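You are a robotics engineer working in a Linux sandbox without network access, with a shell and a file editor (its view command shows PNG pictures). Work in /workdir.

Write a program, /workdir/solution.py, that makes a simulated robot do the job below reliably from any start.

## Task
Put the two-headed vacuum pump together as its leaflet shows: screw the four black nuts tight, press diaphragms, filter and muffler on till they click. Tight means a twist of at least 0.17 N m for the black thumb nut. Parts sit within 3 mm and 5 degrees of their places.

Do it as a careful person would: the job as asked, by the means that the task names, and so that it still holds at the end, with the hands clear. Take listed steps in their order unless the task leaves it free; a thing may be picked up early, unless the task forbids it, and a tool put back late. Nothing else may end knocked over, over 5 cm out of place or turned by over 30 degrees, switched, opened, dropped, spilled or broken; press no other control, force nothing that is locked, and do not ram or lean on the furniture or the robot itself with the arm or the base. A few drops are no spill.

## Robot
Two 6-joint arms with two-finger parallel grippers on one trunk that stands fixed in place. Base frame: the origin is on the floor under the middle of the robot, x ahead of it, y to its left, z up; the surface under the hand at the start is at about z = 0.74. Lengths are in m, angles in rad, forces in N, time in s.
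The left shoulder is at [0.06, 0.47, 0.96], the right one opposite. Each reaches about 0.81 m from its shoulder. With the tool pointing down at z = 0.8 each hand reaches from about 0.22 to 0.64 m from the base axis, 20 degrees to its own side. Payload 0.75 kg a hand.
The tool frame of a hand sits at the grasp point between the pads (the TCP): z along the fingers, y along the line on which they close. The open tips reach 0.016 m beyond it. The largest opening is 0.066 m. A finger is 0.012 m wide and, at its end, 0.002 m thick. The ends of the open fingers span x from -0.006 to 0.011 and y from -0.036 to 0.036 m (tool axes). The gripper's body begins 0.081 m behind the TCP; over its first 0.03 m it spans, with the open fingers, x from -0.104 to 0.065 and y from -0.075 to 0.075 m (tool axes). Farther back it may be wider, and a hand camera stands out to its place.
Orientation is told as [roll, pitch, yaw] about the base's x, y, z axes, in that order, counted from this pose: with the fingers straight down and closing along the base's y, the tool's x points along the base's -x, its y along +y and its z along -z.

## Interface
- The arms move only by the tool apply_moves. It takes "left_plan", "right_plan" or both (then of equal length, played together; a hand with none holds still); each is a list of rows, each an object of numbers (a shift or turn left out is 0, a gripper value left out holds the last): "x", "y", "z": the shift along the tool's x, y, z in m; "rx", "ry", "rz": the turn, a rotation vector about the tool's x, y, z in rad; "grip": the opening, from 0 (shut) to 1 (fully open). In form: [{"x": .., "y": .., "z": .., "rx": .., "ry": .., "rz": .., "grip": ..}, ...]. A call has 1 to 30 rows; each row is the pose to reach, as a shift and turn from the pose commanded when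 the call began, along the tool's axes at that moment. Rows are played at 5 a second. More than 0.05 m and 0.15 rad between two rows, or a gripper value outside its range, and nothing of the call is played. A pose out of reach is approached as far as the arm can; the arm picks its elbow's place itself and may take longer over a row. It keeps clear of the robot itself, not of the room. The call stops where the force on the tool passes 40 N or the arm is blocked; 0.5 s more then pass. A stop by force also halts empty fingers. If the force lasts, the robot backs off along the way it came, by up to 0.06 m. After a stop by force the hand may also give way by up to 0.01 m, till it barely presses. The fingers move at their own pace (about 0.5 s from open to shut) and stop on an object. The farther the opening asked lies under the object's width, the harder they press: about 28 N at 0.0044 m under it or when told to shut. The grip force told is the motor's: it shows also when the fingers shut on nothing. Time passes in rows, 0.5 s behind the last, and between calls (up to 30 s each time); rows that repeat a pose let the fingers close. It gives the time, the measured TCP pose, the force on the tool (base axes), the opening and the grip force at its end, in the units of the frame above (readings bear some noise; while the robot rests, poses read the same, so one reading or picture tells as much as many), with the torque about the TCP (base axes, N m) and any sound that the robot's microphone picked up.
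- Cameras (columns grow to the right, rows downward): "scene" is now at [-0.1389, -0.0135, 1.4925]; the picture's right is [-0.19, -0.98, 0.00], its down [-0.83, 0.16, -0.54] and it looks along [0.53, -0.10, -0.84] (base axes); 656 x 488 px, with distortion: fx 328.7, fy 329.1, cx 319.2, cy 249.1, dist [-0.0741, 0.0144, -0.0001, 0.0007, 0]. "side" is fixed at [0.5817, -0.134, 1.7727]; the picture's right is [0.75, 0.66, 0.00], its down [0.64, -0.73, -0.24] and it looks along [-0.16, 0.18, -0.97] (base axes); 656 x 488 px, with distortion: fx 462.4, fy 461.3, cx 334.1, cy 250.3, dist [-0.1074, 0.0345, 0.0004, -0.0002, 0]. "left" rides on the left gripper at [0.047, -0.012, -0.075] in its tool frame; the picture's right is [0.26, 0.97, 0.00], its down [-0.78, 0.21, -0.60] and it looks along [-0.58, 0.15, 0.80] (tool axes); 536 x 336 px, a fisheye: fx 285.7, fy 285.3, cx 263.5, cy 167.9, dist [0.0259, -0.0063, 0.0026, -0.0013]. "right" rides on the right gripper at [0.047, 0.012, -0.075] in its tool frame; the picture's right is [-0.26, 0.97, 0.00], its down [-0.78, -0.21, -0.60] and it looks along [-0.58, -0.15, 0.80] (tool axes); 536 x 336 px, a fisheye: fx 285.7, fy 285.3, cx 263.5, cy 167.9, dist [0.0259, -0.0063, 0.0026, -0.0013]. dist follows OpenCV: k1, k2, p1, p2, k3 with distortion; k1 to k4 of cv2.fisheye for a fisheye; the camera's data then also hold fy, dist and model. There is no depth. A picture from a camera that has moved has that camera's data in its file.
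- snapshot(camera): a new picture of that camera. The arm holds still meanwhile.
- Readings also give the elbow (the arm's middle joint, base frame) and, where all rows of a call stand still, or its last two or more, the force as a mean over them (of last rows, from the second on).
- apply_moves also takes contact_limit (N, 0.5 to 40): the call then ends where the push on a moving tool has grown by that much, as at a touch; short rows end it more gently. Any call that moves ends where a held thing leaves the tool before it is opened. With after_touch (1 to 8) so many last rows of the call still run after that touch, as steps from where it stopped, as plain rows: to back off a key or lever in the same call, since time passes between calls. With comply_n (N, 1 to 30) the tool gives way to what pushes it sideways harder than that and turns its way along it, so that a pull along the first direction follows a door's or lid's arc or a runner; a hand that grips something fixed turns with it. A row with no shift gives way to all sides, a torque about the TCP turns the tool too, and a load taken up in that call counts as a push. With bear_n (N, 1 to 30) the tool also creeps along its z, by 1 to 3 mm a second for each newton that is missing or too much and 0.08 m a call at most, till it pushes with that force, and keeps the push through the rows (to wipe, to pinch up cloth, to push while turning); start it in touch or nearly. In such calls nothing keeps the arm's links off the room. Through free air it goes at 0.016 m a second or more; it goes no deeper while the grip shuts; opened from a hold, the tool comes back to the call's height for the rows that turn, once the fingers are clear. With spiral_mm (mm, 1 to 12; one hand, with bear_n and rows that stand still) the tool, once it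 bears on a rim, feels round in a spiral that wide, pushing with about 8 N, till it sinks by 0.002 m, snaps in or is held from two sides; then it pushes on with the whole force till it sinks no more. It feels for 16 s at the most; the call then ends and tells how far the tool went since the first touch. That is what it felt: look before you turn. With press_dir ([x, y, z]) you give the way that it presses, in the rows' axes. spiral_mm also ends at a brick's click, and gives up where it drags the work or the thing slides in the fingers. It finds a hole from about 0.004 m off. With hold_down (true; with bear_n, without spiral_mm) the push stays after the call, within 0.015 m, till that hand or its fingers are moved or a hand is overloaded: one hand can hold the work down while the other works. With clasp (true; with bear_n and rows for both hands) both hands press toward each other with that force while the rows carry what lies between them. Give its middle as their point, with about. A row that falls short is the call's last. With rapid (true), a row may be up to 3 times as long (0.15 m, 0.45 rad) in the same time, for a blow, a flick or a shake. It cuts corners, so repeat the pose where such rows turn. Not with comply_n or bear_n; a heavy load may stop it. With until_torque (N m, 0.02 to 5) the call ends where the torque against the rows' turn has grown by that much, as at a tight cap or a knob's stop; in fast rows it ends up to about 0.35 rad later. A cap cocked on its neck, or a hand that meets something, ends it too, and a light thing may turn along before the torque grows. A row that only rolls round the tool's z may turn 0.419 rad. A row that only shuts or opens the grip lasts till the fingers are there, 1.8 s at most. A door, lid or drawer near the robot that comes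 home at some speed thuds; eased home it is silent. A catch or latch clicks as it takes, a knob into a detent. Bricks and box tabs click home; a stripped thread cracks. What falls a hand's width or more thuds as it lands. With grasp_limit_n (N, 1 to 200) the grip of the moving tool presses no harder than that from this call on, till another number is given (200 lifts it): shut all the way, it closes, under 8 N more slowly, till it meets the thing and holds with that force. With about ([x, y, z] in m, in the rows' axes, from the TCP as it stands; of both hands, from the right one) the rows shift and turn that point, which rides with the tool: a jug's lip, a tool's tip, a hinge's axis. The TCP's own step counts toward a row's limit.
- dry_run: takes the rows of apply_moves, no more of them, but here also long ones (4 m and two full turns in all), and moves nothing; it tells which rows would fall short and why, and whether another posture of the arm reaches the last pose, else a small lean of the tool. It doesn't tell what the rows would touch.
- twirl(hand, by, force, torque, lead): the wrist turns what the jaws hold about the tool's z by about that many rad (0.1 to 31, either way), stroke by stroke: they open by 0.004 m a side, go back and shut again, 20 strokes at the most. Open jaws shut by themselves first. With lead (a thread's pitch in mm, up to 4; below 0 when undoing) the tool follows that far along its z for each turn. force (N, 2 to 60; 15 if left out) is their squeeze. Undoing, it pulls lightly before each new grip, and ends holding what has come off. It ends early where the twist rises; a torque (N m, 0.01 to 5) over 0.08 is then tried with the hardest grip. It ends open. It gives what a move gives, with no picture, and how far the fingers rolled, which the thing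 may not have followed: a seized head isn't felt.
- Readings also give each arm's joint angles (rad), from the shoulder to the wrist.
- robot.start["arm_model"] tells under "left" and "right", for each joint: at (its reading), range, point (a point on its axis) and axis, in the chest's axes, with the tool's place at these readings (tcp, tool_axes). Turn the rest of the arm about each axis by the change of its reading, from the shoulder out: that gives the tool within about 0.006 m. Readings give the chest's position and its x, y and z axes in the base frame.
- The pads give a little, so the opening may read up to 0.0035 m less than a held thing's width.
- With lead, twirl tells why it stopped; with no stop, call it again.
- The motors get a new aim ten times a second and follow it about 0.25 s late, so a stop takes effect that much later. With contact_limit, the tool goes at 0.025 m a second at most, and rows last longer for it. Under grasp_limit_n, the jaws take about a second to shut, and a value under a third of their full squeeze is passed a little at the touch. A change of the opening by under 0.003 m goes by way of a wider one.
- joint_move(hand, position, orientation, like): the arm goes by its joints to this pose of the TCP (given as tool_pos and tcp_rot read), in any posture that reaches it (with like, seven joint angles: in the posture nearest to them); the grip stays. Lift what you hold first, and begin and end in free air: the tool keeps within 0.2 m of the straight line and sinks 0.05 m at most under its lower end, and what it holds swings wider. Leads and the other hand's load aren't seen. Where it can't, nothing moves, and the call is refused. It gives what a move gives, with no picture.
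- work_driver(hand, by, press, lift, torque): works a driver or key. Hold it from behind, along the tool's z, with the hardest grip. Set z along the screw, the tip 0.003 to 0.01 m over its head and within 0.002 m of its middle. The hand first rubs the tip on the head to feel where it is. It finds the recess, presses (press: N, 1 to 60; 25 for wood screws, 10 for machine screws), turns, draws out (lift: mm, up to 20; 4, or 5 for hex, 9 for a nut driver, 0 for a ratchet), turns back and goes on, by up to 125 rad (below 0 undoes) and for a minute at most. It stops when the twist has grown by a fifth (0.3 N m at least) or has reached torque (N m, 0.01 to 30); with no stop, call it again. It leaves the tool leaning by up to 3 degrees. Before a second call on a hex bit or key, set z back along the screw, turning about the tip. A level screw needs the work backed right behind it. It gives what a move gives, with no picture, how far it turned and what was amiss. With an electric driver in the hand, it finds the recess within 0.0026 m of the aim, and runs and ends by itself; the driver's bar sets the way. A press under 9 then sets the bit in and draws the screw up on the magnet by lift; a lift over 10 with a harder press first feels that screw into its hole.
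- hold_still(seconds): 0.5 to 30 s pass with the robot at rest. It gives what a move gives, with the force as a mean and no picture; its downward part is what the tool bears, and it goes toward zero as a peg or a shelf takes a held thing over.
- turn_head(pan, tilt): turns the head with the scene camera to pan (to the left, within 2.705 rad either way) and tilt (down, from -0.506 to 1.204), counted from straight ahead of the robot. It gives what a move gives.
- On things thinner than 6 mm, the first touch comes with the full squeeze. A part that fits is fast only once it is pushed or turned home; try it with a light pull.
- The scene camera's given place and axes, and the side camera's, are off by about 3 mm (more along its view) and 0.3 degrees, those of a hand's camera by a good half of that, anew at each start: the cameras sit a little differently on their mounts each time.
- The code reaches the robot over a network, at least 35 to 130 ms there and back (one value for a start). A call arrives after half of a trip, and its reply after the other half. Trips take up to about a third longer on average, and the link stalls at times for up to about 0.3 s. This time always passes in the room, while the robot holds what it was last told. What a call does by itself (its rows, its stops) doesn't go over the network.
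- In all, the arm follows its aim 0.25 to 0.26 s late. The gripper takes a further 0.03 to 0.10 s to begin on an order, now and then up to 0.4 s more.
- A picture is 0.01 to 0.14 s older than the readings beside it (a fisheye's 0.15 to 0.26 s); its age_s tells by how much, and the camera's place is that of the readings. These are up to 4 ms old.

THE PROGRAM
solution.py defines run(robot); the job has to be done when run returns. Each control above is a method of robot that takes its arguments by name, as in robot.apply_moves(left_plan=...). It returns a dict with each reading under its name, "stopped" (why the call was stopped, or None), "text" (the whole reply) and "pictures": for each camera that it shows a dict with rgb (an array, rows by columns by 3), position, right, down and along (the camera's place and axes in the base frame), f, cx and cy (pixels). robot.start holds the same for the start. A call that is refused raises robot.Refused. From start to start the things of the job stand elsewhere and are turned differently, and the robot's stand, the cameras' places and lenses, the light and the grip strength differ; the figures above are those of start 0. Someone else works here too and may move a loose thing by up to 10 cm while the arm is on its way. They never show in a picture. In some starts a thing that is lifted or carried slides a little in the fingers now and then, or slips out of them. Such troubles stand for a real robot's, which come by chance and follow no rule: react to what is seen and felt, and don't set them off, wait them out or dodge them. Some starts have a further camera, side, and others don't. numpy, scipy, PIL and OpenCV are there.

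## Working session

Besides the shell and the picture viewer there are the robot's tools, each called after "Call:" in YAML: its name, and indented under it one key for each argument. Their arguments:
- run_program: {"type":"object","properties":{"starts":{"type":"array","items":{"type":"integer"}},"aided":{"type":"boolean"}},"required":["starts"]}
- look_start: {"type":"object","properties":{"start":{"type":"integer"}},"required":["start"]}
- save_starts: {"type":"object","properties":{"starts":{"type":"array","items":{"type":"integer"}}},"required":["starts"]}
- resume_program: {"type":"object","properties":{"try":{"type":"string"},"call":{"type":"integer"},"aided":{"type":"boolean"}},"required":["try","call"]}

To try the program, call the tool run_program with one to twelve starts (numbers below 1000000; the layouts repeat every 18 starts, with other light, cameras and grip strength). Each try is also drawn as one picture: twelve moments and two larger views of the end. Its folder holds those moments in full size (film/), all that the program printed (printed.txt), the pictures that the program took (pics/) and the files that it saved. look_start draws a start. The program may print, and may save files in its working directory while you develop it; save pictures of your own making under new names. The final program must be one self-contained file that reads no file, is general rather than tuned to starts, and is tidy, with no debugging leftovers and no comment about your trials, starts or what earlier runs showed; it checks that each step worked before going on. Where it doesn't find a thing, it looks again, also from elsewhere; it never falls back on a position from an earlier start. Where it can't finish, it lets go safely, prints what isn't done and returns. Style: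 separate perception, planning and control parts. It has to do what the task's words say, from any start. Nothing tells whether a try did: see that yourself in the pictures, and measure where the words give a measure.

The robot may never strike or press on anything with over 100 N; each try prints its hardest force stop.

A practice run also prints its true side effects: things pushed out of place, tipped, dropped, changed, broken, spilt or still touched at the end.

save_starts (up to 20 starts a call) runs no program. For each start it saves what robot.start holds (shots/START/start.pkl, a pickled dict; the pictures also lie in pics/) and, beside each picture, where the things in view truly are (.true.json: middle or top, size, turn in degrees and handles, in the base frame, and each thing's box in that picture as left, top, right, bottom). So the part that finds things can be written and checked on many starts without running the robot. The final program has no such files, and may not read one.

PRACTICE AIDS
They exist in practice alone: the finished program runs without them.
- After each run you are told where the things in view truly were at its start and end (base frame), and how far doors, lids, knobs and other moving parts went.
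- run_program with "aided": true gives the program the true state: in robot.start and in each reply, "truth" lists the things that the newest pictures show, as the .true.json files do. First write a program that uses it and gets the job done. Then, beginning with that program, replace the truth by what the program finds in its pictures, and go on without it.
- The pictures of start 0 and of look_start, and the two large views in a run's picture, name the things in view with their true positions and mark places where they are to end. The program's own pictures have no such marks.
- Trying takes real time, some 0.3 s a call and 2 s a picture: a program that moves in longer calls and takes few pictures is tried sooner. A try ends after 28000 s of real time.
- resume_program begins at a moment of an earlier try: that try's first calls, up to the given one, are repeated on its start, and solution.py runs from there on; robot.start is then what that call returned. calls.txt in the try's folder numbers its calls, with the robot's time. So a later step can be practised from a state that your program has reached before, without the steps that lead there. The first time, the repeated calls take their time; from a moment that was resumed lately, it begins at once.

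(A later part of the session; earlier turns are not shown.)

```bash
cd /workdir && cat src/h_job.py
```

```text
# ======================================================================
# Control: the job
# ======================================================================

LIGHT_GRIP = 22 * MM
CLICK_FORCES = (4, 8, 13, 18)


class Turner:
    """A hand at work on one nut. heading is where it stands in its swing."""

    def __init__(self, arm, nut, strokes):
        self.arm, self.nut, self.strokes, self.heading = arm, nut, strokes, strokes.first

    def rows_to(self, heading, pace):
        start, self.heading = self.heading, heading
        return list(start + (heading - start) * eased(int(abs(heading - start) / pace) + 2))

    def stroke(self, first, last, grip, pace):
        """Swings the open fingers back to the heading first (unless None), shuts them to grip and turns on to last."""
        back = [] if first is None else [self.heading] + self.rows_to(first, 0.39)
        shut = [] if first is None else [first] * (1 if grip else 4)
        on = self.rows_to(last, pace)
        poses = [self.strokes.tool_at(self.nut, heading) for heading in back + shut + on]
        push = np.outer([0] * len(back + shut) + [1] * len(on), self.arm.yielding(-1.0 * UP))
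        opening = [NUT.holds[0].opening] * len(back) + [grip] * len(shut + on)
        if not self.arm.trace(poses, free=False, rapid=True, opening=opening, push=push):
            raise Trouble("the hand was stopped in turning a nut")

    def wring(self, grip):
        """One slow stroke in steps, since the twist rises and falls from flat to flat. Returns the twists read."""
        middle, swing = (self.strokes.first + self.strokes.last) / 2, min(self.strokes.width / 2, 0.45)
        twists = []
        for count, heading in enumerate(np.linspace(middle + swing, middle - swing, 7)[1:]):
            self.stroke(None if count else middle + swing, heading, grip, 0.08)
            twists.append(self.arm.twist)
        return twists


class Job(Handler):
    """Fits the parts in the leaflet's order. filled holds the part at each seat, done the seats that are finished."""

    def __init__(self, robot):
        super().__init__(robot)
        self.filled, self.done, self.plan = {}, [], None

    def enter(self, arm, plan, seat):
        """Brings the held part over what guides it, and lowers it till it is caught there. Returns where it belongs."""
        item, yaw = plan.item, plan.goal.yaw - self.bench.drive.pose.yaw

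        def goal():
            return self.bench.drive.pose @ seat.pose @ level((0, 0, 0), yaw)

        def tool_at(height):
            return goal().shifted(height * UP) @ item.pose.inv

        def caught():
            return arm.clicked or item.place.p[2] - goal().p[2] < seat.mouth - 2.5 * MM

        self.travel(arm, tool_at(seat.mouth + HOVER))
        for _ in range(4):
            self.check_load(arm, plan)
            item.play = HELD
            arm.glide(tool_at(seat.mouth + 4 * MM), 0.03, lead_in=1, rest=1)
            self.check_load(arm, plan, (4, 2))
            if self.bench.astray:
                raise Trouble("the pump drive is no longer where it was")
            arm.settle(tool_at(seat.mouth + 3 * MM), FINE, item.pose.p)
            arm.glide(tool_at(seat.mouth - 2.5 * MM), 0.015, free=False, lead_in=1)
            arm.press(3)
            for reach in (1.5 * MM, 3 * MM):
                if not caught():
                    arm.feel_round(item.pose.p, goal().p, reach)
            if caught():
                return goal()
            arm.press(0, 2)
            arm.glide(tool_at(seat.mouth + 9 * MM), 0.04, free=False, lead_in=1, rest=1)
            item.play = JOSTLED
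        raise Trouble(f"the {seat.name} does not go on")

    def press_home(self, arm, item, seat, goal):
        """Pushes the held part down its guide: till it rests, or ever harder till it clicks."""
        def home():
            return arm.clicked if seat.way == "clicked" else item.place.p[2] - goal.p[2] < 2 * MM

        for force in CLICK_FORCES if seat.way == "clicked" else (4, 7):
            if not home():
                arm.glide(goal @ item.pose.inv, 0.03, free=False, rest=1, push=arm.yielding(-force * UP))
        if not home():
            arm.press(6)
            arm.feel_round(item.pose.p, goal.p, 1.5 * MM)

    def mount(self, arm, plan, seat):
        """Puts the held part on at its seat, lets go and looks whether it has stayed. A nut is only set on."""
        item, arm.sounds = plan.item, ""
        goal = self.enter(arm, plan, seat)
        if seat.way == "screwed":
            goal = goal.shifted(THREAD * UP)
        else:
            self.press_home(arm, item, seat, goal)
        self.let_go(arm, plan, self.bench.drive, PLACED, 1.5)
        item.pose = self.bench.drive.pose.inv @ goal
        like = Likeness(self.back_off(arm, item), item, self.bench.items)
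        if not arm.clicked and item.support < 0.5 and like.seen > 0.3 and like.inside < 0.45:
            self.bench.items.remove(item)
            raise Trouble(f"the {seat.name} fell off")
        self.filled[seat] = item

    def fill(self, seat):
        """Gets a part to this seat, in as many carries as it takes."""
        place, failures = self.bench.drive.pose(seat.pose.p * [1, 3, 1]), 0
        for _ in range(12):
            parts = sorted(self.find(seat.kind), key=lambda item: np.linalg.norm(item.place.p - place))
            plans = (plan_fetch(self.bench, item, seat, self.models, detour=failures >= 2) for item in parts)
            plan = next(filter(None, plans), None)
            if plan is None:
                raise Trouble(f"no {seat.kind.name} is to be had for the {seat.name}")
            try:
                self.carry_out(plan, seat)
                failures = 0
            except Trouble as trouble:
                self.recover(seat, trouble)
                failures = (failures + 1) % 4
            if seat in self.filled:
                return
        raise Trouble(f"the {seat.name} could not be fitted")

    def recover(self, seat, trouble):
        """Frees the hand after a step that failed, and looks for what has been lost."""
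        print(f"{seat.name}: {trouble}; trying again.")
        if self.busy:
            self.free_hand(self.plan)
        if self.bench.missing() or self.bench.astray:
            self.overlook()

    def carry_out(self, plan, seat):
        """Does one planned carry."""
        arm, self.plan = self.arm_for(plan), plan
        if plan.item is self.bench.drive:
            return self.shift_drive(arm, plan)
        self.take(arm, plan)
        arm.glide(arm.tool.pose.shifted(0.015 * UP), 0.06, lead_in=1, rest=1)
        self.check_load(arm, plan)
        if isinstance(plan, Raking):
            self.rake(arm, plan)
        elif plan.is_relay:
            self.lay_down(arm, plan, plan.goal)
        else:
            self.mount(arm, plan, seat)

    def push_on(self, seat, touch):
        """Pushes a part down with the closed fingertips. Returns whether they find it at its seat."""
        item = self.filled[seat]
        plan = plan_push(self.bench, item, touch, self.models)
        if plan is None:
            return False
        arm = self.arm_for(plan)
        arm.sounds = ""

        def tool_at(height):
            return level([*item.place.p[:2], TABLE + seat.pose.p[2] + height], item.place.yaw) @ plan.grip

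        def home():
            return arm.clicked if seat.way == "clicked" else arm.tool.pose.p[2] - tool_at(0).p[2] < 1.5 * MM

        self.travel(arm, tool_at(seat.mouth + 0.015), 0.0)
        self.look(arm, at=item)
        arm.glide(tool_at(0), 0.02, free=False, lead_in=1)
        for force in CLICK_FORCES if seat.way == "clicked" else (4, 7):
            if force == 4 or not home():
                arm.press(force)
            if force < 10 and not home():
                arm.feel_round(PAD, tool_at(0)(PAD), 1.5 * MM)
        seated = home()
        self.back_off(arm, item)
        return seated

    def secure(self, seat):
        """Checks that a part which was laid or pressed on is at its seat, and else pushes it there."""
        item = self.filled[seat]
        seen = item.support > 0.6 and item.pose.p[2] - seat.pose.p[2] < 1.8 * MM and item.pose.lean < 0.04
        if self.busy.clicked if seat.way == "clicked" else seen:
            return
        for _ in range(2):
            if all([self.push_on(seat, touch) for touch in item.kind.touches]):
                return
        raise Trouble(f"the {seat.name} does not sit")

    def screw_down(self, seat):
        """Spins a nut down with a light grip, then turns it with the hardest till the fingers slip round it."""
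        nut = self.filled[seat]
        strokes = plan_strokes(self.bench, nut, seat, self.models)
        if strokes is None:
            raise Trouble(f"there is no room to turn the {seat.name}")
        arm, nut.play = self.arm_for(strokes), THREADED
        height = min(THREAD, nut.pose.p[2] - seat.pose.p[2] + MM)
        self.close_in(arm, nut, nut.place.inv @ strokes.tool_at(nut, strokes.first), NUT.holds[0].opening)
        turner = Turner(arm, nut, strokes)
        for count in range(strokes.needed(height)):
            turner.stroke(strokes.first, strokes.last, LIGHT_GRIP, 0.3)
            if count % 5 == 0:
                self.look(arm)
        idle, peaks = np.median(turner.wring(NUT.holds[0].opening)), []
        while len(peaks) < 3 or (len(peaks) < 8 and min(peaks[-2:]) < TIGHT):
            self.look(arm)
            peaks.append(max(turner.wring(0.0)) - idle)
        arm.grip(NUT.holds[0].opening)
        self.back_off(arm, nut)
        if min(peaks[-2:]) < TIGHT or nut.pose.p[2] - seat.pose.p[2] > 1.2 * MM:
            raise Trouble(f"the {seat.name} is not tight")

    def finish(self, seat):
        """Makes fast the part at this seat."""
        make_fast = self.screw_down if seat.way == "screwed" else self.secure
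        for _ in range(4):
            if seat not in self.filled:
                self.fill(seat)
            try:
                make_fast(seat)
            except Trouble as trouble:
                self.recover(seat, trouble)
            else:
                self.filled[seat].play = FITTED
                self.done.append(seat)
                return
        raise Trouble(f"the {seat.name} could not be made fast")

    def assemble(self):
        self.get_ready()
        for seat in SEATS:
            self.finish(seat)
        self.use(None)

    def give_up(self):
        """Puts down what is held, as far as that can be done, and clears the hands."""
        for step in (lambda: self.busy and self.free_hand(self.plan), lambda: self.use(None)):
            try:
                step()
            except (Trouble, self.robot.Refused) as trouble:
                print(f"While letting go: {trouble}.")


def run(robot):
    job = Job(robot)
    try:
        job.assemble()
    except (Trouble, robot.Refused) as trouble:
        print(f"Stopped: {trouble}.")
        job.give_up()
    left = [seat.name for seat in SEATS if seat not in job.done]
    print("Not done: " + ", ".join(left) + "." if left else "The pump is put together.")
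```

```bash
cd /workdir && cp -r src src_old8 && cat dev/devlog.py && cat dev/summ.sh && cat dev/ck.py && cat /tmp/d2.py && cat dev/sim.py dev/ed.py dev/x_skip.py dev/x_none.py
```

```text
import io,traceback,builtins
def print(*a,**k):
    with open('log.txt','a') as f: builtins.print(*a,file=f)
    if a and str(a[0]).startswith(('Stopped','Not done','The pump','END')): builtins.print(*a)
class Spy:
    """counts calls, keeps replies"""
    def __init__(s,robot,n=0): s._r=robot; s.start=robot.start; s.Refused=robot.Refused; s.n=n; s.truth=robot.start.get('truth'); s.t=0; s.last=None; s.w0=time.time()
    def __getattr__(s,name):
        f=getattr(s._r,name)
        def call(**kw):
            r=f(**kw); s.n+=1
            if name!='snapshot':
                s.t=r['time_s']; s.last=r
                ex=[l for l in r['text'].split('\n') if l and not l.startswith(('time_s','left_','right_','chest','head','left joints','right joints','stops so far'))]
                if ex or r['stopped']: print(f'   ! call {s.n} t={s.t}',r['stopped'],ex)
            if r.get('truth'): s.truth=r['truth']
            return r
        return call
def things(job):
    T=job.robot.truth; return (T['things'] if isinstance(T,dict) else T) or []
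def true_rel(job,item):
    T=things(job); D=[t for t in T if t['name']=='pump drive']; C=[t for t in T if t['name']==item.kind.name]
    if not D or not C: return ''
    d=true_pose(D[0]); est=job.bench.drive.place.inv@item.place
    t=min(C,key=lambda t:np.linalg.norm((d.inv@true_pose(t)).p-est.p)); r=d.inv@true_pose(t)
    return f"TRUE {(r.p*1e3).round(0)} yaw {np.degrees(r.yaw):.0f} tilt {t['tilt']} h{(t['foot_top_z'][1]-t['foot_top_z'][0])*1e3:.0f}"
_take_in=Arm.take_in
def take_in(self,reply):
    _take_in(self,reply); self.wrench=np.r_[reply[self.side+'_force'],reply[self.side+'_wrist_torque']]; self.squeeze=reply[self.side+'_grip_force']
Arm.take_in=take_in
_look=Job.look
def look(self,arm,*a,**kw):
    JOB[0]=self
    b=arm.tool.pose; before=list(self.bench.items); t0=time.process_time()
    v=_look(self,arm,*a,**kw); n=self.robot.n; items=self.bench.items
    cv2.imwrite(f'v{n:04d}.jpg',overlay(v,items,1.5),[cv2.IMWRITE_JPEG_QUALITY,85])
    held=[i for i in items if i.parent is arm.tool or i.play is PLACED or i.play is THREADED]
    print(f' look v{n:04d} t{self.robot.t} {arm.side[0]} B{self.bench.backing():.2f} jump',mm6(b.step_to(arm.tool.pose)),' '.join(f'{i.kind.name.split()[-1][:4]}{i.edges}:{i.support:.1f}' for i in items if i.edges>25 and (i.support<.7 or i in held)),
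          *[f'| grip {mm6(np.r_[i.pose.p,0,0,0])[:3] if i.parent is arm.tool else ""} at {mm6(Pose().step_to(self.bench.drive.place.inv@i.place))} {true_rel(self,i)}' for i in held],
          *[f'| NEW {i.kind.name} {i.place.p[:2]*1e3}' for i in items if i not in before],*[f'| GONE {i.kind.name} {i.place.p[:2]*1e3}' for i in before if i not in items],flush=True)
    return v
Job.look=look
_overlook=Job.overlook
def overlook(self):
    _overlook(self); cv2.imwrite(f'v{self.robot.n:04d}.jpg',overlay(self.bench.overview,self.bench.items,2))
    print(f' overlook v{self.robot.n:04d}',[(i.kind.name[-6:],*(i.place.p[:2]*1e3).round().tolist()) for i in self.bench.items],'missing',[k.name for k in self.bench.missing()],flush=True)
Job.overlook=overlook
def spy_on(name):
    f=getattr(Arm,name)
    def g(self,*a,**k):
        r=f(self,*a,**k); job=JOB[0]; it=job.load(self)
        if it or name!='settle': print(f'    {name} c{job.robot.n}',(a[-1] if name=='feel_round' else a[0]) if name!='settle' else r,(job.bench.drive.place.inv(it.place.p if it else self.tool.pose(HEEL))*1e3).round(1),'F',self.wrench[:3].round())
        return r
    setattr(Arm,name,g)
JOB=[None]
for _n in ('press','feel_round','settle'): spy_on(_n)
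_assemble=Job.assemble
_follow=Arm.follow
def follow(self,path,**kw):
    q0=self.q
    r=_follow(self,path,**kw)
    if VERBOSE[0]: print(f'    c{self.robot.n} {self.side[0]} n{len(path)} dq',((path[-1]-q0)*1e3).round(0),'miss',((path[-1]-self.q)*1e3).round(1),mm6(self.reading.step_to(self.model.forward(path[-1])[0]))[:3],'F',self.wrench,self.opening)
    return r
Arm.follow=follow
VERBOSE=[0]
def named():
    g=globals(); D={id(v):('g',k) for k,v in g.items() if isinstance(v,(type,Kind,np.ndarray)) and getattr(v,'__module__',None) in (g['__name__'],None)}
    D.update({id(s):('s',s.name) for s in SEATS}); D.update({id(k.shape):('h',k.name) for k in KINDS.values()})
    return D
def checkpoint(job,tag):
    D=named()
    class P(pickle.Pickler):
        def persistent_id(s,o): return ('r',) if o is job.robot else D.get(id(o))
    n=job.robot.n
    with open(f'ck{n:04d}.pkl','wb') as f: P(f).dump((job,n))
    print(f'== CHECKPOINT {n} t{job.robot.t} cpu{time.process_time():.0f} wall{time.time()-job.robot.w0:.0f} {tag}',flush=True)
def restore(path,robot):
    class U(pickle.Unpickler):
        def persistent_load(s,i): return robot if i[0]=='r' else globals()[i[1]] if i[0]=='g' else KINDS[i[1]].shape if i[0]=='h' else [x for x in SEATS if x.name==i[1]][0]
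    job,robot.n=U(open(path,'rb')).load()
    for arm in job.arms:
        if arm.side+'_tool_pos' in robot.start:
            arm.take_in(robot.start); arm.order=arm.q+arm.lag(arm.q).mean(0); arm.adrift=True; arm.push=np.zeros(6)
    return job
_carry=Job.carry_out
def carry_out(self,plan,seat):
    checkpoint(self,f'{seat.name}: {plan.item.kind.name} from {(plan.item.place.p[:2]*1e3).round()} {"LR"[plan.model is self.arms[1].model]} cost {plan.cost:.0f} tilt {180-np.degrees(plan.grip.lean):.0f} hold {plan.item.kind.holds.index(plan.hold)} to {(plan.goal.p*1e3).round()}')
    return _carry(self,plan,seat)
Job.carry_out=carry_out
_screw=Job.screw_down
def screw_down(self,seat):
    checkpoint(self,'screw '+seat.name)
    if SCREW(seat): return _screw(self,seat)
Job.screw_down=screw_down
_secure=Job.secure
def secure(self,seat):
    checkpoint(self,'secure '+seat.name); return _secure(self,seat)
Job.secure=secure
_push=Job.push_on
def push_on(self,seat,touch):
    print('PUSH_ON',seat.name,touch.at); r=_push(self,seat,touch); print('PUSH_ON ->',r); return r
Job.push_on=push_on
def true_nut(job,nut):
    C=[t for t in things(job) if 'nut' in t['name']]
    return min(C,key=lambda t:np.linalg.norm(np.array(t['centre'])-nut.place.p)) if C else None
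_tinit=Turner.__init__
def tinit(self,arm,nut,strokes):
    _tinit(self,arm,nut,strokes); t=true_nut(JOB[0],nut)
    if not hasattr(nut,'S'): nut.S=[t['yaw'] if t else 0,-2160.]
    print(f'  TURNER {arm.side[0]} width {np.degrees(strokes.width):.0f} tilt{180-np.degrees(strokes.grip.lean):.0f}')
Turner.__init__=tinit
_stroke=Turner.stroke
def stroke(self,first,last,grip,pace):
    _stroke(self,first,last,grip,pace); arm,nut=self.arm,self.nut; t=true_nut(JOB[0],nut); S=nut.S
    if t: S[1]+=(S[0]-t['yaw']+90)%360-90; S[0]=t['yaw']
    if pace>.2: print(f'  stroke c{JOB[0].robot.n} g{grip*1e3:.0f} w{arm.opening*1e3:.1f} sq{arm.squeeze} twist {arm.twist:.2f} miss',mm6(arm.miss(self.strokes.tool_at(nut,last),PAD))[:3],'over',S[1],f'z{nut.pose.p[2]*1e3:.1f}',flush=True)
Turner.stroke=stroke
_wring=Turner.wring
def wring(self,grip):
    b=self.nut.S[1]; r=_wring(self,grip); print(f'  wring g{grip*1e3:.0f} sq{self.arm.squeeze}',np.round(r,2),'over',b,'->',self.nut.S[1],f'z{self.nut.pose.p[2]*1e3:.1f}',flush=True); return r
Turner.wring=wring
_seek=Bench.seek_drive
def seek_drive(self,view,*a):
    p,b=self.drive.pose,self.backing(); _seek(self,view,*a); print(f'  SEEK {b:.2f} -> {self.backing():.2f}',mm6(p.step_to(self.drive.pose)))
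Bench.seek_drive=seek_drive
_run=run
def run(robot):
    robot=Spy(robot)
    if RESUME:
        job=restore(RESUME,robot); Job.__init__=lambda self,r:self.__dict__.update(job.__dict__)
    _run(robot)
    print('END calls',robot.n,'t',robot.t,'cpu',time.process_time())
RESUME=None
SCREW=lambda seat:True
_anchor=Arm.anchor
def anchor(self,q):
    if JOB[0]: print(f'  ANCHOR c{JOB[0].robot.n} {self.side[0]} adrift{self.adrift} miss',mm6(self.reading.step_to(self.model.forward(q)[0]))[:3],f'st{self.model.stretch(self.reading):.3f}')
    _anchor(self,q)
Arm.anchor=anchor
_rake=Job.rake
def rake(self,arm,plan):
    print('  RAKE',plan.part.kind.name,(plan.part.place.p*1e3).round(),'pull',(plan.pull*1e3).round()); _rake(self,arm,plan)
    print('  RAKED',[(np.array(t['centre'][:2])*1e3).round() for t in things(self) if t['name']==plan.part.kind.name])
Job.rake=rake
_follow2=Arm.follow
def follow2(self,path,free=True,**kw):
    rec=dict(side=self.side,q0=self.q,o0=self.order,end=np.array(path[-1]),n=len(path),free=free,adrift=self.adrift,trim=self.trim.copy(),burden=self.burden,rest=kw.get('rest',0),lead=kw.get('lead_in',0),caller=sys._getframe(1).f_code.co_name)
    r=_follow2(self,path,free=free,**kw)
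    rec.update(q=self.q,order=self.order,push=self.push,done=r,call=self.robot.n,lag=self.lag(self.q)-self.trim,J=self.model.forward(self.q)[1])
    with open('lag.pkl','ab') as f: pickle.dump(rec,f)
    return r
Arm.follow=follow2
_anchor2=Arm.anchor
def anchor2(self,q):
    _anchor2(self,q)
    with open('lag.pkl','ab') as f: pickle.dump(dict(side=self.side,anchor=not self.adrift,call=self.robot.n),f)
Arm.anchor=anchor2
_check_place=Job.check_place
def check_place(self,arm,item,*a):
    L=Job.look; V=[]
    Job.look=lambda *x,**k:(V.append(L(*x,**k)),V[-1])[1]
    try: _check_place(self,arm,item,*a)
    finally:
        Job.look=L
        if V: l=Likeness(V[0],item,self.bench.items); print(f'    PLACE {item.kind.name.split()[-1]} {item.edges} {item.support:.2f} {l.seen:.2f} {l.inside:.2f} {l.around:.2f}')
Job.check_place=check_place
#!/bin/bash
# short story of a run
for r in "$@"; do echo "=== $r"; f=runs/$r/log.txt; [ -f $f ] || f=runs/$r/printed.txt
grep -E "again|Stopped|Not done|put together|PUSH_ON|SEEK|RAKE|ANCHOR|GONE|NEW|wring|TURNER|While|  ! call|Error|Trace|SLID" $f | grep -v "heard: snap'\]$" | sed -E 's/ jump \[[^]]*\]//; s/; the commanded pose.*//; s/\(the readings.*//' | cut -c1-${W:-190}; done
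# load a checkpoint offline:  job=load('runs/.../ck0207.pkl')
exec(open('/workdir/dev/base.py').read())
def load(path):
    class U(pickle.Unpickler):
        def persistent_load(s,i): return None if i[0]=='r' else globals()[i[1]] if i[0]=='g' else KINDS[i[1]].shape if i[0]=='h' else [x for x in SEATS if x.name==i[1]][0]
        def find_class(s,m,n):
            return globals()[n] if n in globals() and not m.startswith(('numpy','builtins')) else super().find_class(m,n)
    return U(open(path,'rb')).load()[0]
exec(open('/workdir/dev/ck.py').read())
job=load('/workdir/runs/039_start103/ck0074.pkl'); b=job.bench
for i in b.items: print(i.kind.name,(i.place.p*1e3).round(),round(np.degrees(i.place.yaw)))
it=b.loose([DIAPHRAGM])[0]; e=Errand(b,it,SEATS[1],job.models)
print([mm6(m.offset(np.array([.6,1.1,.6,0,1,0]))[0]) for m in job.models])
_p=plan_raking
def plan_raking(source,pipe,part,pull,obst):
    r=_p(source,pipe,part,pull,obst); print('LR'[source.model is job.models[1]],(pull*1e3).round(),[source.effort(h) for h in BY_ELBOW],r and r.cost); return r
print(e.raking())
# offline: play the planner's carries on a bench made from the truth
exec(open('/workdir/dev/ck.py').read())
def bench_of(n):
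    s=start_of(n); b=Bench(); seen=[]
    for t in truth_of(n):
        if t['name'] in KINDS and not any(k==t['name'] and np.hypot(*(np.subtract(c,t['centre'])[:2]))<.01 for k,c in seen):
            seen.append((t['name'],t['centre'])); p=true_pose(t); p.p[2]=TABLE; b.items.append(Item(KINDS[t['name']],p))
    b.drive=[i for i in b.items if i.kind is DRIVE][0]; b.origin=b.drive.pose
    b.on_mat=lambda P:((P[...,0]>.243)&(P[...,0]<.78)&(np.abs(P[...,1]+.025)<.36)).all(-1)
    return b,[ArmModel(s,'left'),ArmModel(s,'right')]
def play(b,models,seats):
    story=[]
    for seat in seats:
        place=b.drive.pose(seat.pose.p*[1,3,1])
        for _ in range(8):
            parts=sorted(b.loose([seat.kind]),key=lambda i:np.linalg.norm(i.place.p-place))
            if not parts: break
            plan=next(filter(None,(plan_fetch(b,i,seat,models) for i in parts)),None)
            if plan is None: return story+['FAIL '+seat.name]
            tag=f"{plan.item.kind.name.split()[-1][:4]}{'LR'[plan.model is models[1]]}{plan.cost:.0f}"
            if isinstance(plan,Raking):
                plan.part.pose=plan.part.pose.shifted(plan.pull-.017*unit(plan.pull)); story.append(f'RAKE-{tag}{(plan.part.pose.p[:2]*1e3).round()}')
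            elif plan.item is b.drive: b.drive.pose=plan.goal; story.append(f'SHIFT{((plan.goal.p-b.origin.p)[:2]*1e3).round()}')
            elif plan.is_relay: plan.item.pose=plan.goal; story.append('relay-'+tag)
            else: plan.item.pose=plan.goal; plan.item.attach(b.drive,FITTED); story.append(tag); break
        else: return story+['LOOP '+seat.name]
    return story
def free(b,item):
    return leeway(item.place(hull_points(item.shape,8)),np.zeros(3),b.others(item))>2*MM
def sub(f,a,b):
    p='/workdir/src/'+f; s=open(p).read(); assert s.count(a)==1,(f,a,s.count(a)); open(p,'w').write(s.replace(a,b))
def cut(f,a,b,new):
    """replace from the start of a up to (not including) b"""
    p='/workdir/src/'+f; s=open(p).read(); assert s.count(a)==1,(f,a,s.count(a)); i=s.index(a); j=s.index(b,i+1) if b else len(s); open(p,'w').write(s[:i]+new+s[j:])
SCREW=lambda seat:seat.name=='far right nut'
SCREW=lambda seat:False
```

```bash
cd /workdir && W=150 dev/summ.sh 039_start100 039_start101 2>&1 | head -150; ls runs | tail -15
```

```text
=== 039_start100
 look v0013 t20.4 r B0.78  | NEW pump diaphragm [650.47 -92.99]
   ! call 147 t=207.9 stopped in row 4 (left hand): the held thing left the tool
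  ANCHOR c152 l adriftTrue miss [ -4.1   3.7 -16.3] st0.482
  ANCHOR c187 r adriftFalse miss [-2.8  0.3  6.7] st0.477
  TURNER l width 84 tilt40
  wring g34 sq0.1 [0.14 0.13 0.04 0.02 0.1  0.15] over 13.0 -> 13.0 z88.2
  wring g0 sq32.8 [0.39 0.38 0.38 0.32 0.25 0.43] over 13.0 -> 32.0 z88.2
  wring g0 sq33.5 [0.44 0.16 0.33 0.29 0.28 0.32] over 32.0 -> 34.0 z88.3
  wring g0 sq33.6 [0.46 0.28 0.33 0.39 0.36 0.35] over 34.0 -> 35.0 z88.2
  TURNER l width 116 tilt20
  wring g34 sq0.1 [ 0.04  0.05  0.05  0.01 -0.02  0.02] over 20.0 -> 20.0 z87.8
  wring g0 sq32.8 [0.29 0.32 0.37 0.47 0.33 0.22] over 20.0 -> 35.0 z87.5
  wring g0 sq32.8 [0.48 0.28 0.17 0.4  0.33 0.25] over 35.0 -> 37.0 z87.4
  wring g0 sq32.9 [0.46 0.36 0.19 0.32 0.37 0.24] over 37.0 -> 38.0 z87.3
  TURNER r width 100 tilt28
   ! call 532 t=949.5 stopped in row 16 (right hand): the held thing left the tool
far right nut: the hand was stopped in turning a nut; trying again.
  ANCHOR c536 r adriftTrue miss [-3.   0.6 -8.5] st0.576
  TURNER r width 104 tilt28
  wring g34 sq0.1 [0.06 0.01 0.02 0.07 0.06 0.11] over 22.0 -> 21.0 z88.4
  wring g0 sq33.6 [0.4  0.28 0.05 0.44 0.47 0.47] over 21.0 -> 37.0 z88.6
  wring g0 sq32.7 [0.31 0.45 0.26 0.08 0.46 0.47] over 37.0 -> 38.0 z88.6
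  wring g0 sq33.0 [0.27 0.49 0.26 0.25 0.44 0.49] over 38.0 -> 39.0 z88.5
 look v0598 t1047.5 r B0.79 driv350:0.7 nut41:0.8 | grip [ 4.4 -0.2 20.2] at [-39.4 -70.3 119.2   0.1   0.1  -0.1] TRUE [-40. -72. 119.] yaw 35 tilt 1
  TURNER r width 144 tilt8
  wring g34 sq0.1 [0.02 0.03 0.07 0.   0.05 0.02] over 19.0 -> 19.0 z89.2
  wring g0 sq32.9 [0.26 0.37 0.42 0.2  0.22 0.33] over 19.0 -> 33.0 z88.1
  wring g0 sq33.0 [0.23 0.19 0.4  0.26 0.17 0.27] over 33.0 -> 35.0 z87.8
  wring g0 sq32.9 [0.26 0.16 0.44 0.36 0.25 0.3 ] over 35.0 -> 36.0 z87.7
The pump is put together.
=== 039_start101
 look v0016 t28.6 l B0.88 pipe82:0.5 | NEW black thumb nut [ 354.28 -102.91] | GONE black thumb nut [ 353.86 -101.66]
right valve plate: the valve plate is no longer where it was; trying again.
 look v0152 t226.4 r B0.87 diap28:0.4 | NEW valve plate [ 646.16 -165.94]
left valve plate: a pose is out of reach; trying again.
left valve plate: a pose is out of reach; trying again.
  TURNER l width 80 tilt36
  wring g34 sq0.1 [0.12 0.08 0.05 0.01 0.05 0.08] over 20.0 -> 20.0 z88.0
  wring g0 sq32.2 [0.39 0.38 0.36 0.51 0.5  0.4 ] over 20.0 -> 38.0 z88.1
  wring g0 sq33.2 [0.51 0.41 0.22 0.32 0.47 0.32] over 38.0 -> 38.0 z88.1
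  wring g0 sq33.6 [0.63 0.4  0.24 0.28 0.55 0.44] over 38.0 -> 39.0 z88.1
  TURNER l width 120 tilt20
  wring g34 sq0.0 [ 0.07  0.02 -0.01  0.    0.01  0.04] over 21.0 -> 21.0 z88.4
  wring g0 sq32.9 [0.2  0.32 0.36 0.47 0.37 0.27] over 21.0 -> 35.0 z88.1
  wring g0 sq33.1 [0.42 0.14 0.17 0.45 0.4  0.3 ] over 35.0 -> 36.0 z87.8
  wring g0 sq33.0 [0.51 0.38 0.22 0.37 0.43 0.31] over 36.0 -> 38.0 z87.9
  TURNER r width 100 tilt28
  wring g34 sq0.0 [ 0.03  0.   -0.01  0.    0.08  0.11] over 16.0 -> 16.0 z88.5
  wring g0 sq33.1 [0.27 0.32 0.33 0.51 0.37 0.36] over 16.0 -> 37.0 z88.1
  wring g0 sq33.1 [0.48 0.36 0.24 0.35 0.4  0.42] over 37.0 -> 39.0 z87.7
  wring g0 sq33.2 [0.51 0.37 0.25 0.15 0.52 0.4 ] over 39.0 -> 40.0 z87.5
  TURNER r width 144 tilt8
  wring g34 sq0.1 [-0.01 -0.03 -0.02  0.   -0.03 -0.01] over 21.0 -> 21.0 z89.0
  wring g0 sq33.0 [0.2  0.31 0.39 0.47 0.34 0.15] over 21.0 -> 34.0 z87.8
  wring g0 sq32.5 [0.36 0.26 0.23 0.46 0.31 0.21] over 34.0 -> 37.0 z87.6
  wring g0 sq33.0 [0.42 0.29 0.18 0.4  0.43 0.29] over 37.0 -> 39.0 z87.5
   ! call 856 t=1495.5 None ['heard: pop']
PUSH_ON exhaust muffler [0. 0. 0.]
PUSH_ON -> True
The pump is put together.
038_start68
038_start72
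038_start77
039_start100
039_start101
039_start102
039_start103
039_start104
039_start105
039_start106
039_start107
039_start108
039_start109
039_start110
039_start111
```

```bash
cd /workdir && W=170 dev/summ.sh 039_start105 039_start106 039_start108 039_start109 039_start110 2>&1 | grep -v -E "wring|TURNER" | head -120; grep -n -B12 -A3 "out of reach" runs/039_start101/log.txt | cut -c1-220 | head -70
```

```text
=== 039_start105
   ! call 113 t=157.2 stopped in row 5 (left hand): the held thing left the tool
left valve plate: the valve plate slipped out of the fingers; trying again.
  ANCHOR c117 l adriftTrue miss [-0.7  0.9 -5.5] st0.356
   ! call 510 t=899.1 stopped in row 18 (right hand): the held thing left the tool
far right nut: the hand was stopped in turning a nut; trying again.
  ANCHOR c514 r adriftTrue miss [ -1.   -1.2 -11.5] st0.572
The pump is put together.
=== 039_start106
 look v0013 t21.5 r B0.83  | NEW pump diaphragm [648.93  67.57]
The pump is put together.
=== 039_start108
 look v0013 t21.8 r B0.80  | NEW pump diaphragm [662.36 -91.92]
 look v0024 t43.2 l B0.76  | NEW pump diaphragm [662.92 130.63] | GONE pump diaphragm [667.88 148.22]
left diaphragm: the pump diaphragm is no longer where it was; trying again.
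 look v0027 t46.2 l B0.81  | NEW pump diaphragm [645.22  54.89] | GONE pump diaphragm [662.92 130.63]
  RAKE pump diaphragm [642.  55. 740.] pull [-19.  75.   0.]
  RAKED [array([631., 108.]), array([662., -94.])]
   ! call 70 t=117.0 stopped in row 4 (left hand): the force on the tool passed its limit at 40 N 
   ! call 71 t=118.5 stopped in row 5 (left hand): the force on the tool passed its limit at 40 N 
   ! call 72 t=119.9 stopped in row 4 (left hand): the force on the tool passed its limit at 40 N 
  ANCHOR c78 l adriftTrue miss [-2.8  0.  -3. ] st0.363
 look v0117 t205.9 l B0.89 diap79:0.9 | grip [ 5.5 -0.  20.9] at [  1.3  71.1  87.3   0.1  -0.2 140. ] TRUE [ 1. 71. 87.] yaw 67 tilt 0 h14 | NEW pump diaphragm [630.73 1
The pump is put together.
=== 039_start109
 look v0009 t13.9 r B0.86 pipe84:0.4 diap28:0.1 | NEW inlet filter [ 617.32 -340.58] | NEW black thumb nut [355.36 -60.44] | GONE inlet filter [ 620.3  -339.28] | GONE bl
 look v0023 t40.6 l B0.79  | NEW pump diaphragm [665.24  96.66] | GONE pump diaphragm [671.55 105.91]
left diaphragm: the pump diaphragm is no longer where it was; trying again.
 look v0029 t46.5 l B0.81  | NEW pump diaphragm [630.39  22.31] | GONE pump diaphragm [665.24  96.66]
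left diaphragm: the pump diaphragm is no longer where it was; trying again.
  RAKE pump diaphragm [631.  22. 740.] pull [ 0. 75.  0.]
 look v0054 t88.9 l B0.79 pipe44:0.7 | grip [-33.5 -21.8  47.8] at [  79.9  146.    39.4   -0.7   10.4 -169.7] TRUE [ 82. 141.  33.] yaw 13 tilt 6 h39 | NEW exhaust muffl
  RAKED [array([617.,  65.]), array([ 650., -146.])]
 look v0099 t157.8 l B0.82 diap59:0.6 | NEW pump diaphragm [619.57  59.57]
   ! call 111 t=183.6 stopped in row 7 (left hand): the force on the tool passed its limit at 40 N 
   ! call 112 t=185.3 stopped in row 6 (left hand): the force on the tool passed its limit at 40 N 
   ! call 113 t=187.0 stopped in row 6 (left hand): the force on the tool passed its limit at 40 N 
  ANCHOR c118 l adriftTrue miss [ -4.7   1.2 -16.2] st0.561
  SEEK 0.44 -> 0.44 [0. 0. 0. 0. 0. 0.]
   ! call 378 t=623.6 stopped in row 15 (left hand): the held thing left the tool
far left nut: the hand was stopped in turning a nut; trying again.
  ANCHOR c382 l adriftTrue miss [ -1.1   0.3 -15.4] st0.573
 look v0556 t924.9 r B0.75 driv37:0.5 nut40:0.7 | grip  at [  40.2  -70.2   93.5   -0.2   -0.  -156. ] TRUE [ 40. -70.  94.] yaw -67 tilt 0 h15 | NEW inlet filter [ 613.4
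The pump is put together.
=== 039_start110
   ! call 310 t=518.4 stopped in row 14 (left hand): the held thing left the tool
far left nut: the hand was stopped in turning a nut; trying again.
  ANCHOR c314 l adriftTrue miss [  1.5   2.4 -11.9] st0.585
   ! call 326 t=547.8 stopped in row 15 (left hand): the held thing left the tool
far left nut: the hand was stopped in turning a nut; trying again.
  ANCHOR c330 l adriftTrue miss [ -0.    0.7 -15.7] st0.583
   ! call 345 t=583.8 stopped in row 14 (left hand): the held thing left the tool
far left nut: the hand was stopped in turning a nut; trying again.
  ANCHOR c349 l adriftTrue miss [  1.5   0.6 -13.9] st0.581
   ! call 646 t=1228.1 stopped in row 20 (right hand): the held thing left the tool
near right nut: the hand was stopped in turning a nut; trying again.
  ANCHOR c650 r adriftTrue miss [-0.3 -4.1 -8.9] st0.577
   ! call 661 t=1248.6 stopped in row 10 (right hand): the held thing left the tool
near right nut: the hand was stopped in turning a nut; trying again.
  ANCHOR c665 r adriftTrue miss [ -1.7  -4.  -13.7] st0.578
The pump is put together.
82-== CHECKPOINT 152 t226.4 cpu47 wall381 left valve plate: valve plate from [ 646. -166.] R cost 27 tilt 24 hold 2 to [280.   0. 740.]
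83- look v0155 t239.0 r B0.77 jump [ 0.1  0.   0.6  0.1  0.1 -0.1] 
84-    PLACE plate 180 1.00 0.57 0.99 0.68
85- look v0157 t240.6 r B0.75 jump [ 0.1 -0.1 -0.   0.  -0.   0. ] 
86-    PLACE plate 208 0.99 0.59 1.00 0.62
87- look v0159 t241.9 r B0.75 jump [ 0.  -0.   1.2  0.1 -0.   0. ] 
88-    PLACE plate 211 0.98 0.59 1.00 0.43
89- look v0164 t246.3 r B0.75 jump [-0.   0.  -0.2  0.1 -0.   0. ] plat195:0.9 | grip [ 7.6 18.9 20.1] at [ 109.5 -144.5   13.5   -0.     0.3    0.6] TRUE [ 110. -143.   13.] yaw 1 tilt 0 h10
90- look v0169 t259.7 r B0.75 jump [0. 0. 0. 0. 0. 0.] plat195:0.9 | grip [ 7.6 19.  20.1] at [-253.9   19.8   17.3   -0.6   -0.6  180. ] TRUE [-253.   21.   16.] yaw 180 tilt 1 h12
91-    press c171 0.0 [-255.1   20.9    1.4] F [ -6. -11.   4.]
92- look v0174 t264.9 r B0.75 jump [ 0.1 -0.2 -1.6  0.2 -0.4 -0.1] 
93-== CHECKPOINT 174 t264.9 cpu49 wall441 left valve plate: valve plate from [281.   2.] L cost 8 tilt 28 hold 0 to [535.  51. 806.]
94:left valve plate: a pose is out of reach; trying again.
95- look v0177 t267.7 r B0.75 jump [-0.   0.1  0.3 -0.1  0.   0. ] 
96-== CHECKPOINT 177 t267.7 cpu50 wall447 left valve plate: valve plate from [281.   1.] L cost 8 tilt 28 hold 0 to [535.  51. 806.]
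97:left valve plate: a pose is out of reach; trying again.
98- look v0180 t270.5 r B0.75 jump [-0.  -0.1  0.1  0.  -0.   0. ] 
99-== CHECKPOINT 180 t270.5 cpu71 wall486 left valve plate: valve plate from [281.   2.] R cost 19 tilt 8 hold 0 to [280.  20. 740.]
100- look v0184 t294.9 r B0.75 jump [ 0.1  0.   0.1  0.  -0.1 -0. ] 
```

```bash
cd /workdir && export OMP_NUM_THREADS=1 OPENBLAS_NUM_THREADS=1; time python3 /tmp/d2.py; grep -h -E "^END" runs/039*/log.txt
```

```text
pump drive [532. -21. 740.] 1
valve plate [ 553. -194.  740.] 7
valve plate [532. 131. 740.] 2
blue pump head [ 544. -292.  740.] -30
red pump head [576. 222. 740.] -12
link pipe [443. -20. 740.] -165
pump diaphragm [530.  51. 803.] -34
inlet filter [ 662. -224.  740.] 172
exhaust muffler [695. 258. 740.] 9
black thumb nut [327.  64. 740.] 2
black thumb nut [365. -86. 740.] 177
black thumb nut [342. -29. 740.] 178
black thumb nut [ 387. -146.  740.] 174
pump diaphragm [661. -17. 740.] 35
[array([ 3.5,  3.3, -4.7,  2.3,  2.6, -0.3]), array([ 4.1, -9.5, -2.5, -0.4,  2.7,  0.1])]
R [   0. -140.    0.] [np.float64(1.4339652754072654), inf] None
R [ -15. -120.    0.] [np.float64(1.4339652754072654), inf] None
L [-15. 140.   0.] [np.float64(0.3123016157766733), np.float64(4.092794172897234)] None
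R [ -15. -140.    0.] [np.float64(1.4339652754072654), inf] None
L [-30. 140.   0.] [np.float64(0.3123016157766733), np.float64(4.092794172897234)] None
L [-30. 120.   0.] [np.float64(0.3123016157766733), np.float64(4.092794172897234)] None
R [   0. -120.    0.] [np.float64(1.4339652754072654), inf] None
R [ -30. -140.    0.] [np.float64(1.4339652754072654), inf] None
L [-15. 120.   0.] [np.float64(0.3123016157766733), np.float64(4.092794172897234)] None
R [ -15. -100.    0.] [np.float64(1.4339652754072654), inf] None
R [  15. -140.    0.] [np.float64(1.4339652754072654), inf] None
R [ -30. -120.    0.] [np.float64(1.4339652754072654), inf] None
R [   0. -100.    0.] [np.float64(1.4339652754072654), inf] None
L [  0. 140.   0.] [np.float64(0.3123016157766733), np.float64(4.092794172897234)] None
R [  15. -120.    0.] [np.float64(1.4339652754072654), inf] None
R [ -30. -100.    0.] [np.float64(1.4339652754072654), inf] None
None
END calls 798 t 1392.5 cpu 133.706047437
END calls 867 t 1510.1 cpu 150.693158796
END calls 937 t 1773.8 cpu 101.689532488
END calls 97 t 183.6 cpu 60.041945988
END calls 489 t 815.7 cpu 136.222712224
END calls 782 t 1365.2 cpu 108.646477883
END calls 764 t 1369.4 cpu 118.603800865
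END calls 95 t 157.6 cpu 32.643477701
END calls 842 t 1519.9 cpu 155.613401917
END calls 846 t 1464.5 cpu 159.917870913
END calls 829 t 1497.8 cpu 112.198451374
END calls 693 t 1287.6 cpu 98.537176466
real	0m5.951s
user	0m5.905s
sys	0m0.040s
```

```bash
cd /workdir && grep -n -B14 -A3 "held thing left" runs/039_start110/log.txt | cut -c1-200 | head -120
```

```text
176-  stroke c296 g22 w23.0 sq5.7 twist 0.17 miss [ 0.8 -0.1  3.4] over -763.0 z90.0
177-  stroke c297 g22 w23.5 sq7.0 twist 0.21 miss [0.8 0.1 3.1] over -680.0 z90.0
178-  stroke c298 g22 w23.5 sq7.6 twist -0.13 miss [0.9 0.6 2.5] over -600.0 z90.0
179-  stroke c299 g22 w23.1 sq5.5 twist 0.15 miss [ 0.9 -0.   2.3] over -523.0 z90.0
180- look v0300 t479.6 l B0.75 jump [ 0.1  0.1  0.1  0.1 -0.1  0.1] driv47:0.6 plat33:0.4 nut38:0.9 | grip  at [40.2 70.3 88.9  0.1  0.1 60.1] TRUE [40. 70. 89.] yaw -157 tilt 0 h15
181-  stroke c301 g22 w23.0 sq6.1 twist 0.21 miss [0.4 1.  2.2] over -433.0 z88.9
182-  stroke c302 g22 w23.5 sq6.9 twist 0.17 miss [ 0.5 -0.6  1.6] over -351.0 z88.9
183-  stroke c303 g22 w23.0 sq6.1 twist 0.18 miss [ 0.5 -0.2  2. ] over -280.0 z88.9
184-  stroke c304 g22 w23.1 sq5.5 twist 0.17 miss [ 0.8 -0.1  3.4] over -193.0 z88.9
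185-  stroke c305 g22 w23.3 sq7.2 twist 0.12 miss [ 0.6 -0.4  2.1] over -123.0 z88.9
186- look v0306 t500.9 l B0.72 jump [ 0.  -0.1  0.  -0.1  0.  -0.1] driv44:0.7 plat35:0.1 nut38:1.0 | grip  at [40.2 70.3 87.9  0.1  0.1 60.1] TRUE [40. 70. 88.] yaw 163 tilt 0 h15
187-  stroke c307 g22 w23.0 sq5.5 twist 0.18 miss [ 0.8 -0.2  1.5] over -43.0 z87.9
188-  stroke c308 g22 w23.9 sq7.1 twist 0.16 miss [0.7 0.1 1.2] over -1.0 z87.9
189-  stroke c309 g22 w23.2 sq7.4 twist 0.23 miss [ 0.8 -2.1  3.1] over 7.0 z87.9
190:   ! call 310 t=518.4 stopped in row 14 (left hand): the held thing left the tool; the commanded pose is now the measured one ['stopped in row 14 (left hand): the held thing left the tool; the com
191-far left nut: the hand was stopped in turning a nut; trying again.
192- look v0313 t521.1 l B0.86 jump [-0.   0.1  0.3  0.2 -0.  -0.2] plat37:0.6 nut55:0.9 | grip  at [40.2 70.3 87.9  0.1  0.1 60.1] TRUE [40. 70. 88.] yaw 35 tilt 0 h15
193-== CHECKPOINT 313 t521.1 cpu60 wall931 screw far left nut
194-  ANCHOR c314 l adriftTrue miss [  1.5   2.4 -11.9] st0.585
195- look v0316 t525.8 l B0.61 jump [ 0.6 -0.5  0.7 -0.   0.  -0.1] head125:0.6 nut60:0.7 | grip  at [40.2 70.3 88.   0.1  0.1 60.1] TRUE [40. 70. 88.] yaw 35 tilt 0 h15
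196-    PLACE nut 60 0.70 0.85 0.78 0.20
197- look v0318 t527.9 l B0.74 jump [ 0.1  0.1 -0.6 -0.1  0.  -0.1] nut66:0.7 | grip  at [40.2 70.3 88.6  0.1  0.1 60.1] TRUE [40. 70. 88.] yaw 35 tilt 0 h15
198-    PLACE nut 66 0.71 0.88 0.74 0.32
199- look v0321 t530.5 l B0.57 jump [ 0.  -0.  -0.2 -0.   0.  -0.1] driv33:0.3 head258:0.6 nut76:0.7 | grip  at [40.2 70.3 88.5  0.1  0.1 60.1] TRUE [40. 70. 88.] yaw 35 tilt 0 h15
200-    PLACE nut 76 0.67 0.88 0.75 0.28
201-  TURNER l width 88 tilt40
202-  stroke c322 g22 w23.4 sq6.2 twist 0.23 miss [ 0.8 -1.7  2.1] over 10.0 z88.5
203- look v0323 t533.8 l B0.75 jump [ 0.7 -0.4  0.1 -0.1 -0.2 -0.3] plat38:0.6 nut37:0.8 | grip  at [40.2 70.3 88.   0.1  0.1 60.1] TRUE [40. 71. 88.] yaw 30 tilt 0 h15
204-  stroke c324 g22 w22.8 sq7.5 twist 0.27 miss [-0.3 -1.6  1.1] over 11.0 z88.0
205-  stroke c325 g22 w22.8 sq7.6 twist 0.29 miss [-0.3 -0.8  2.1] over 12.0 z88.0
206:   ! call 326 t=547.8 stopped in row 15 (left hand): the held thing left the tool; the commanded pose is now the measured one ['stopped in row 15 (left hand): the held thing left the tool; the com
207-far left nut: the hand was stopped in turning a nut; trying again.
208- look v0329 t551.3 l B0.84 jump [-0.2 -0.   0.5  0.2  0.1 -0.1] plat65:0.6 nut56:0.9 | grip  at [40.2 70.3 87.9  0.1  0.1 60.1] TRUE [40. 71. 88.] yaw 27 tilt 0 h15
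209-== CHECKPOINT 329 t551.3 cpu62 wall985 screw far left nut
210-  ANCHOR c330 l adriftTrue miss [ -0.    0.7 -15.7] st0.583
211- look v0332 t556.7 l B0.87 jump [-0.  -0.2 -0.1 -0.  -0.  -0.1] nut56:0.9 | grip  at [40.2 70.3 88.1  0.1  0.1 60.1] TRUE [40. 71. 88.] yaw 27 tilt 0 h15
212-    PLACE nut 56 0.88 0.85 0.81 0.49
213- look v0334 t558.8 l B0.63 jump [-0.   0.1 -0.1 -0.1  0.1 -0.1] driv29:0.1 head223:0.6 nut73:0.7 | grip  at [40.2 70.3 88.4  0.1  0.1 60.1] TRUE [40. 71. 88.] yaw 27 tilt 0 h15
214-    PLACE nut 73 0.65 0.88 0.75 0.01
215- look v0339 t564.0 l B0.67 jump [-0.1  0.1 -0.4  0.1  0.  -0. ] plat26:0.4 head217:0.6 nut73:0.7 | grip  at [40.2 70.3 88.5  0.1  0.1 60.1] TRUE [40. 71. 88.] yaw 27 tilt 0 h15
216-    PLACE nut 73 0.73 0.87 0.72 0.23
217-  TURNER l width 80 tilt36
218-  stroke c340 g22 w22.9 sq4.3 twist 0.25 miss [ 0.4 -1.8  1.1] over 13.0 z88.5
219- look v0341 t567.4 l B0.74 jump [ 0.2 -0.3  0.1 -0.2 -0.1 -0.3] plat36:0.2 nut38:0.8 | grip  at [40.2 70.3 88.   0.1  0.1 60.1] TRUE [40. 71. 88.] yaw 27 tilt 0 h15
220-  stroke c342 g22 w22.9 sq4.8 twist 0.18 miss [ 0.1 -1.9  1.9] over 14.0 z88.0
221-  stroke c343 g22 w22.9 sq5.5 twist 0.18 miss [ 0.3 -2.7  2.2] over 15.0 z88.0
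222-  stroke c344 g22 w23.0 sq5.2 twist 0.09 miss [-0.1 -1.7  2. ] over 15.0 z88.0
223:   ! call 345 t=583.8 stopped in row 14 (left hand): the held thing left the tool; the commanded pose is now the measured one ['stopped in row 14 (left hand): the held thing left the tool; the com
224-far left nut: the hand was stopped in turning a nut; trying again.
225- look v0348 t587.5 l B0.85 jump [-0.1  0.3  0.3  0.2  0.   0.1] plat65:0.7 nut59:0.9 | grip  at [40.2 70.3 87.8  0.1  0.1 60.1] TRUE [40. 71. 88.] yaw 25 tilt 0 h15
226-== CHECKPOINT 348 t587.5 cpu64 wall1062 screw far left nut
--
397- look v0632 t1159.1 r B0.82 jump [ 0.  -0.  -0.  -0.1  0.  -0.1] nut49:0.6 | grip  at [-39.8 -69.8  92.    0.    0.2 156. ] TRUE [-39. -70.  92.] yaw 177 tilt 0 h15
398-  stroke c633 g22 w23.0 sq4.4 twist 0.04 miss [-0.  -0.1  1.4] over -1187.0 z92.0
399-  stroke c634 g22 w23.4 sq7.2 twist 0.04 miss [-0.2  0.2  0.4] over -1046.0 z92.0
400-  stroke c635 g22 w23.4 sq7.1 twist 0.06 miss [-0.9  0.6  0.3] over -904.0 z92.0
401-  stroke c636 g22 w23.1 sq4.8 twist 0.05 miss [-0.3  0.3  0.9] over -766.0 z92.0
402-  stroke c637 g22 w23.6 sq6.2 twist 0.08 miss [-1.8  0.7  0.3] over -623.0 z92.0
403- look v0638 t1188.4 r B0.81 jump [-0.1 -0.1  0.1 -0.   0.   0.1] nut49:0.6 | grip  at [-39.8 -69.8  90.5   0.    0.2 156. ] TRUE [-39. -70.  90.] yaw -159 tilt 0 h15
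404-  stroke c639 g22 w23.1 sq5.7 twist 0.05 miss [-1.1  0.8  0.4] over -493.0 z90.5
405-  stroke c640 g22 w23.1 sq6.5 twist 0.08 miss [-2.   1.2  0.1] over -347.0 z90.5
406-  stroke c641 g22 w23.4 sq6.9 twist 0.10 miss [-1.1  1.1  1.1] over -204.0 z90.5
407-  stroke c642 g22 w23.1 sq6.2 twist 0.08 miss [-1.   0.6 -0.6] over -69.0 z90.5
408-  stroke c643 g22 w23.6 sq6.2 twist 0.07 miss [ 0.8 -0.4  1.1] over 5.0 z90.5
409- look v0644 t1217.1 r B0.79 jump [ 0.1  0.  -0.1 -0.1  0.1 -0.1] nut48:0.5 | grip  at [-39.8 -69.8  88.8   0.    0.2 156. ] TRUE [-39. -70.  88.] yaw -67 tilt 0 h15
410-  stroke c645 g22 w23.2 sq5.4 twist 0.19 miss [0.3 0.3 1.3] over 14.0 z88.8
411:   ! call 646 t=1228.1 stopped in row 20 (right hand): the held thing left the tool; the commanded pose is now the measured one ['stopped in row 20 (right hand): the held thing left the tool; the 
412-near right nut: the hand was stopped in turning a nut; trying again.
413- look v0649 t1230.8 r B0.86 jump [0.1 0.3 0.1 0.1 0.1 0. ] nut59:0.8 | grip  at [-39.8 -69.8  87.5   0.    0.2 156. ] TRUE [-39. -70.  88.] yaw -76 tilt 0 h15
414-== CHECKPOINT 649 t1230.8 cpu90 wall2140 screw near right nut
415-  ANCHOR c650 r adriftTrue miss [-0.3 -4.1 -8.9] st0.577
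416- look v0653 t1239.1 r B0.89 jump [ 0.1 -0.   0.5 -0.1 -0.1  0. ] nut59:0.9 | grip  at [-39.8 -69.8  87.3   0.    0.2 156. ] TRUE [-39. -70.  88.] yaw -76 tilt 0 h15
417-    PLACE nut 59 0.88 0.78 0.88 0.93
418- look v0655 t1240.8 r B0.91 jump [-0.1 -0.1 -0.  -0.  -0.  -0. ] nut66:0.9 | grip  at [-39.9 -69.8  87.2   0.    0.2 156. ] TRUE [-39. -70.  88.] yaw -76 tilt 0 h15
419-    PLACE nut 66 0.91 0.81 0.88 0.92
420- look v0660 t1245.6 r B0.89 jump [ 0.1 -0.1 -0.1  0.1 -0.   0. ] nut79:0.9 | grip  at [-39.9 -69.8  87.1   0.    0.2 156. ] TRUE [-39. -70.  88.] yaw -76 tilt 0 h15
421-    PLACE nut 79 0.89 0.83 0.87 0.89
422-  TURNER r width 144 tilt8
423:   ! call 661 t=1248.6 stopped in row 10 (right hand): the held thing left the tool; the commanded pose is now the measured one ['stopped in row 10 (right hand): the held thing left the tool; the 
424-near right nut: the hand was stopped in turning a nut; trying again.
425- look v0664 t1251.3 r B0.88 jump [-0.1  0.2 -0.2  0.1  0.1 -0. ] nut59:0.8 | grip  at [-39.9 -69.8  87.    0.    0.2 156. ] TRUE [-39. -70.  88.] yaw -76 tilt 0 h15
426-== CHECKPOINT 664 t1251.3 cpu94 wall2163 screw near right nut
```

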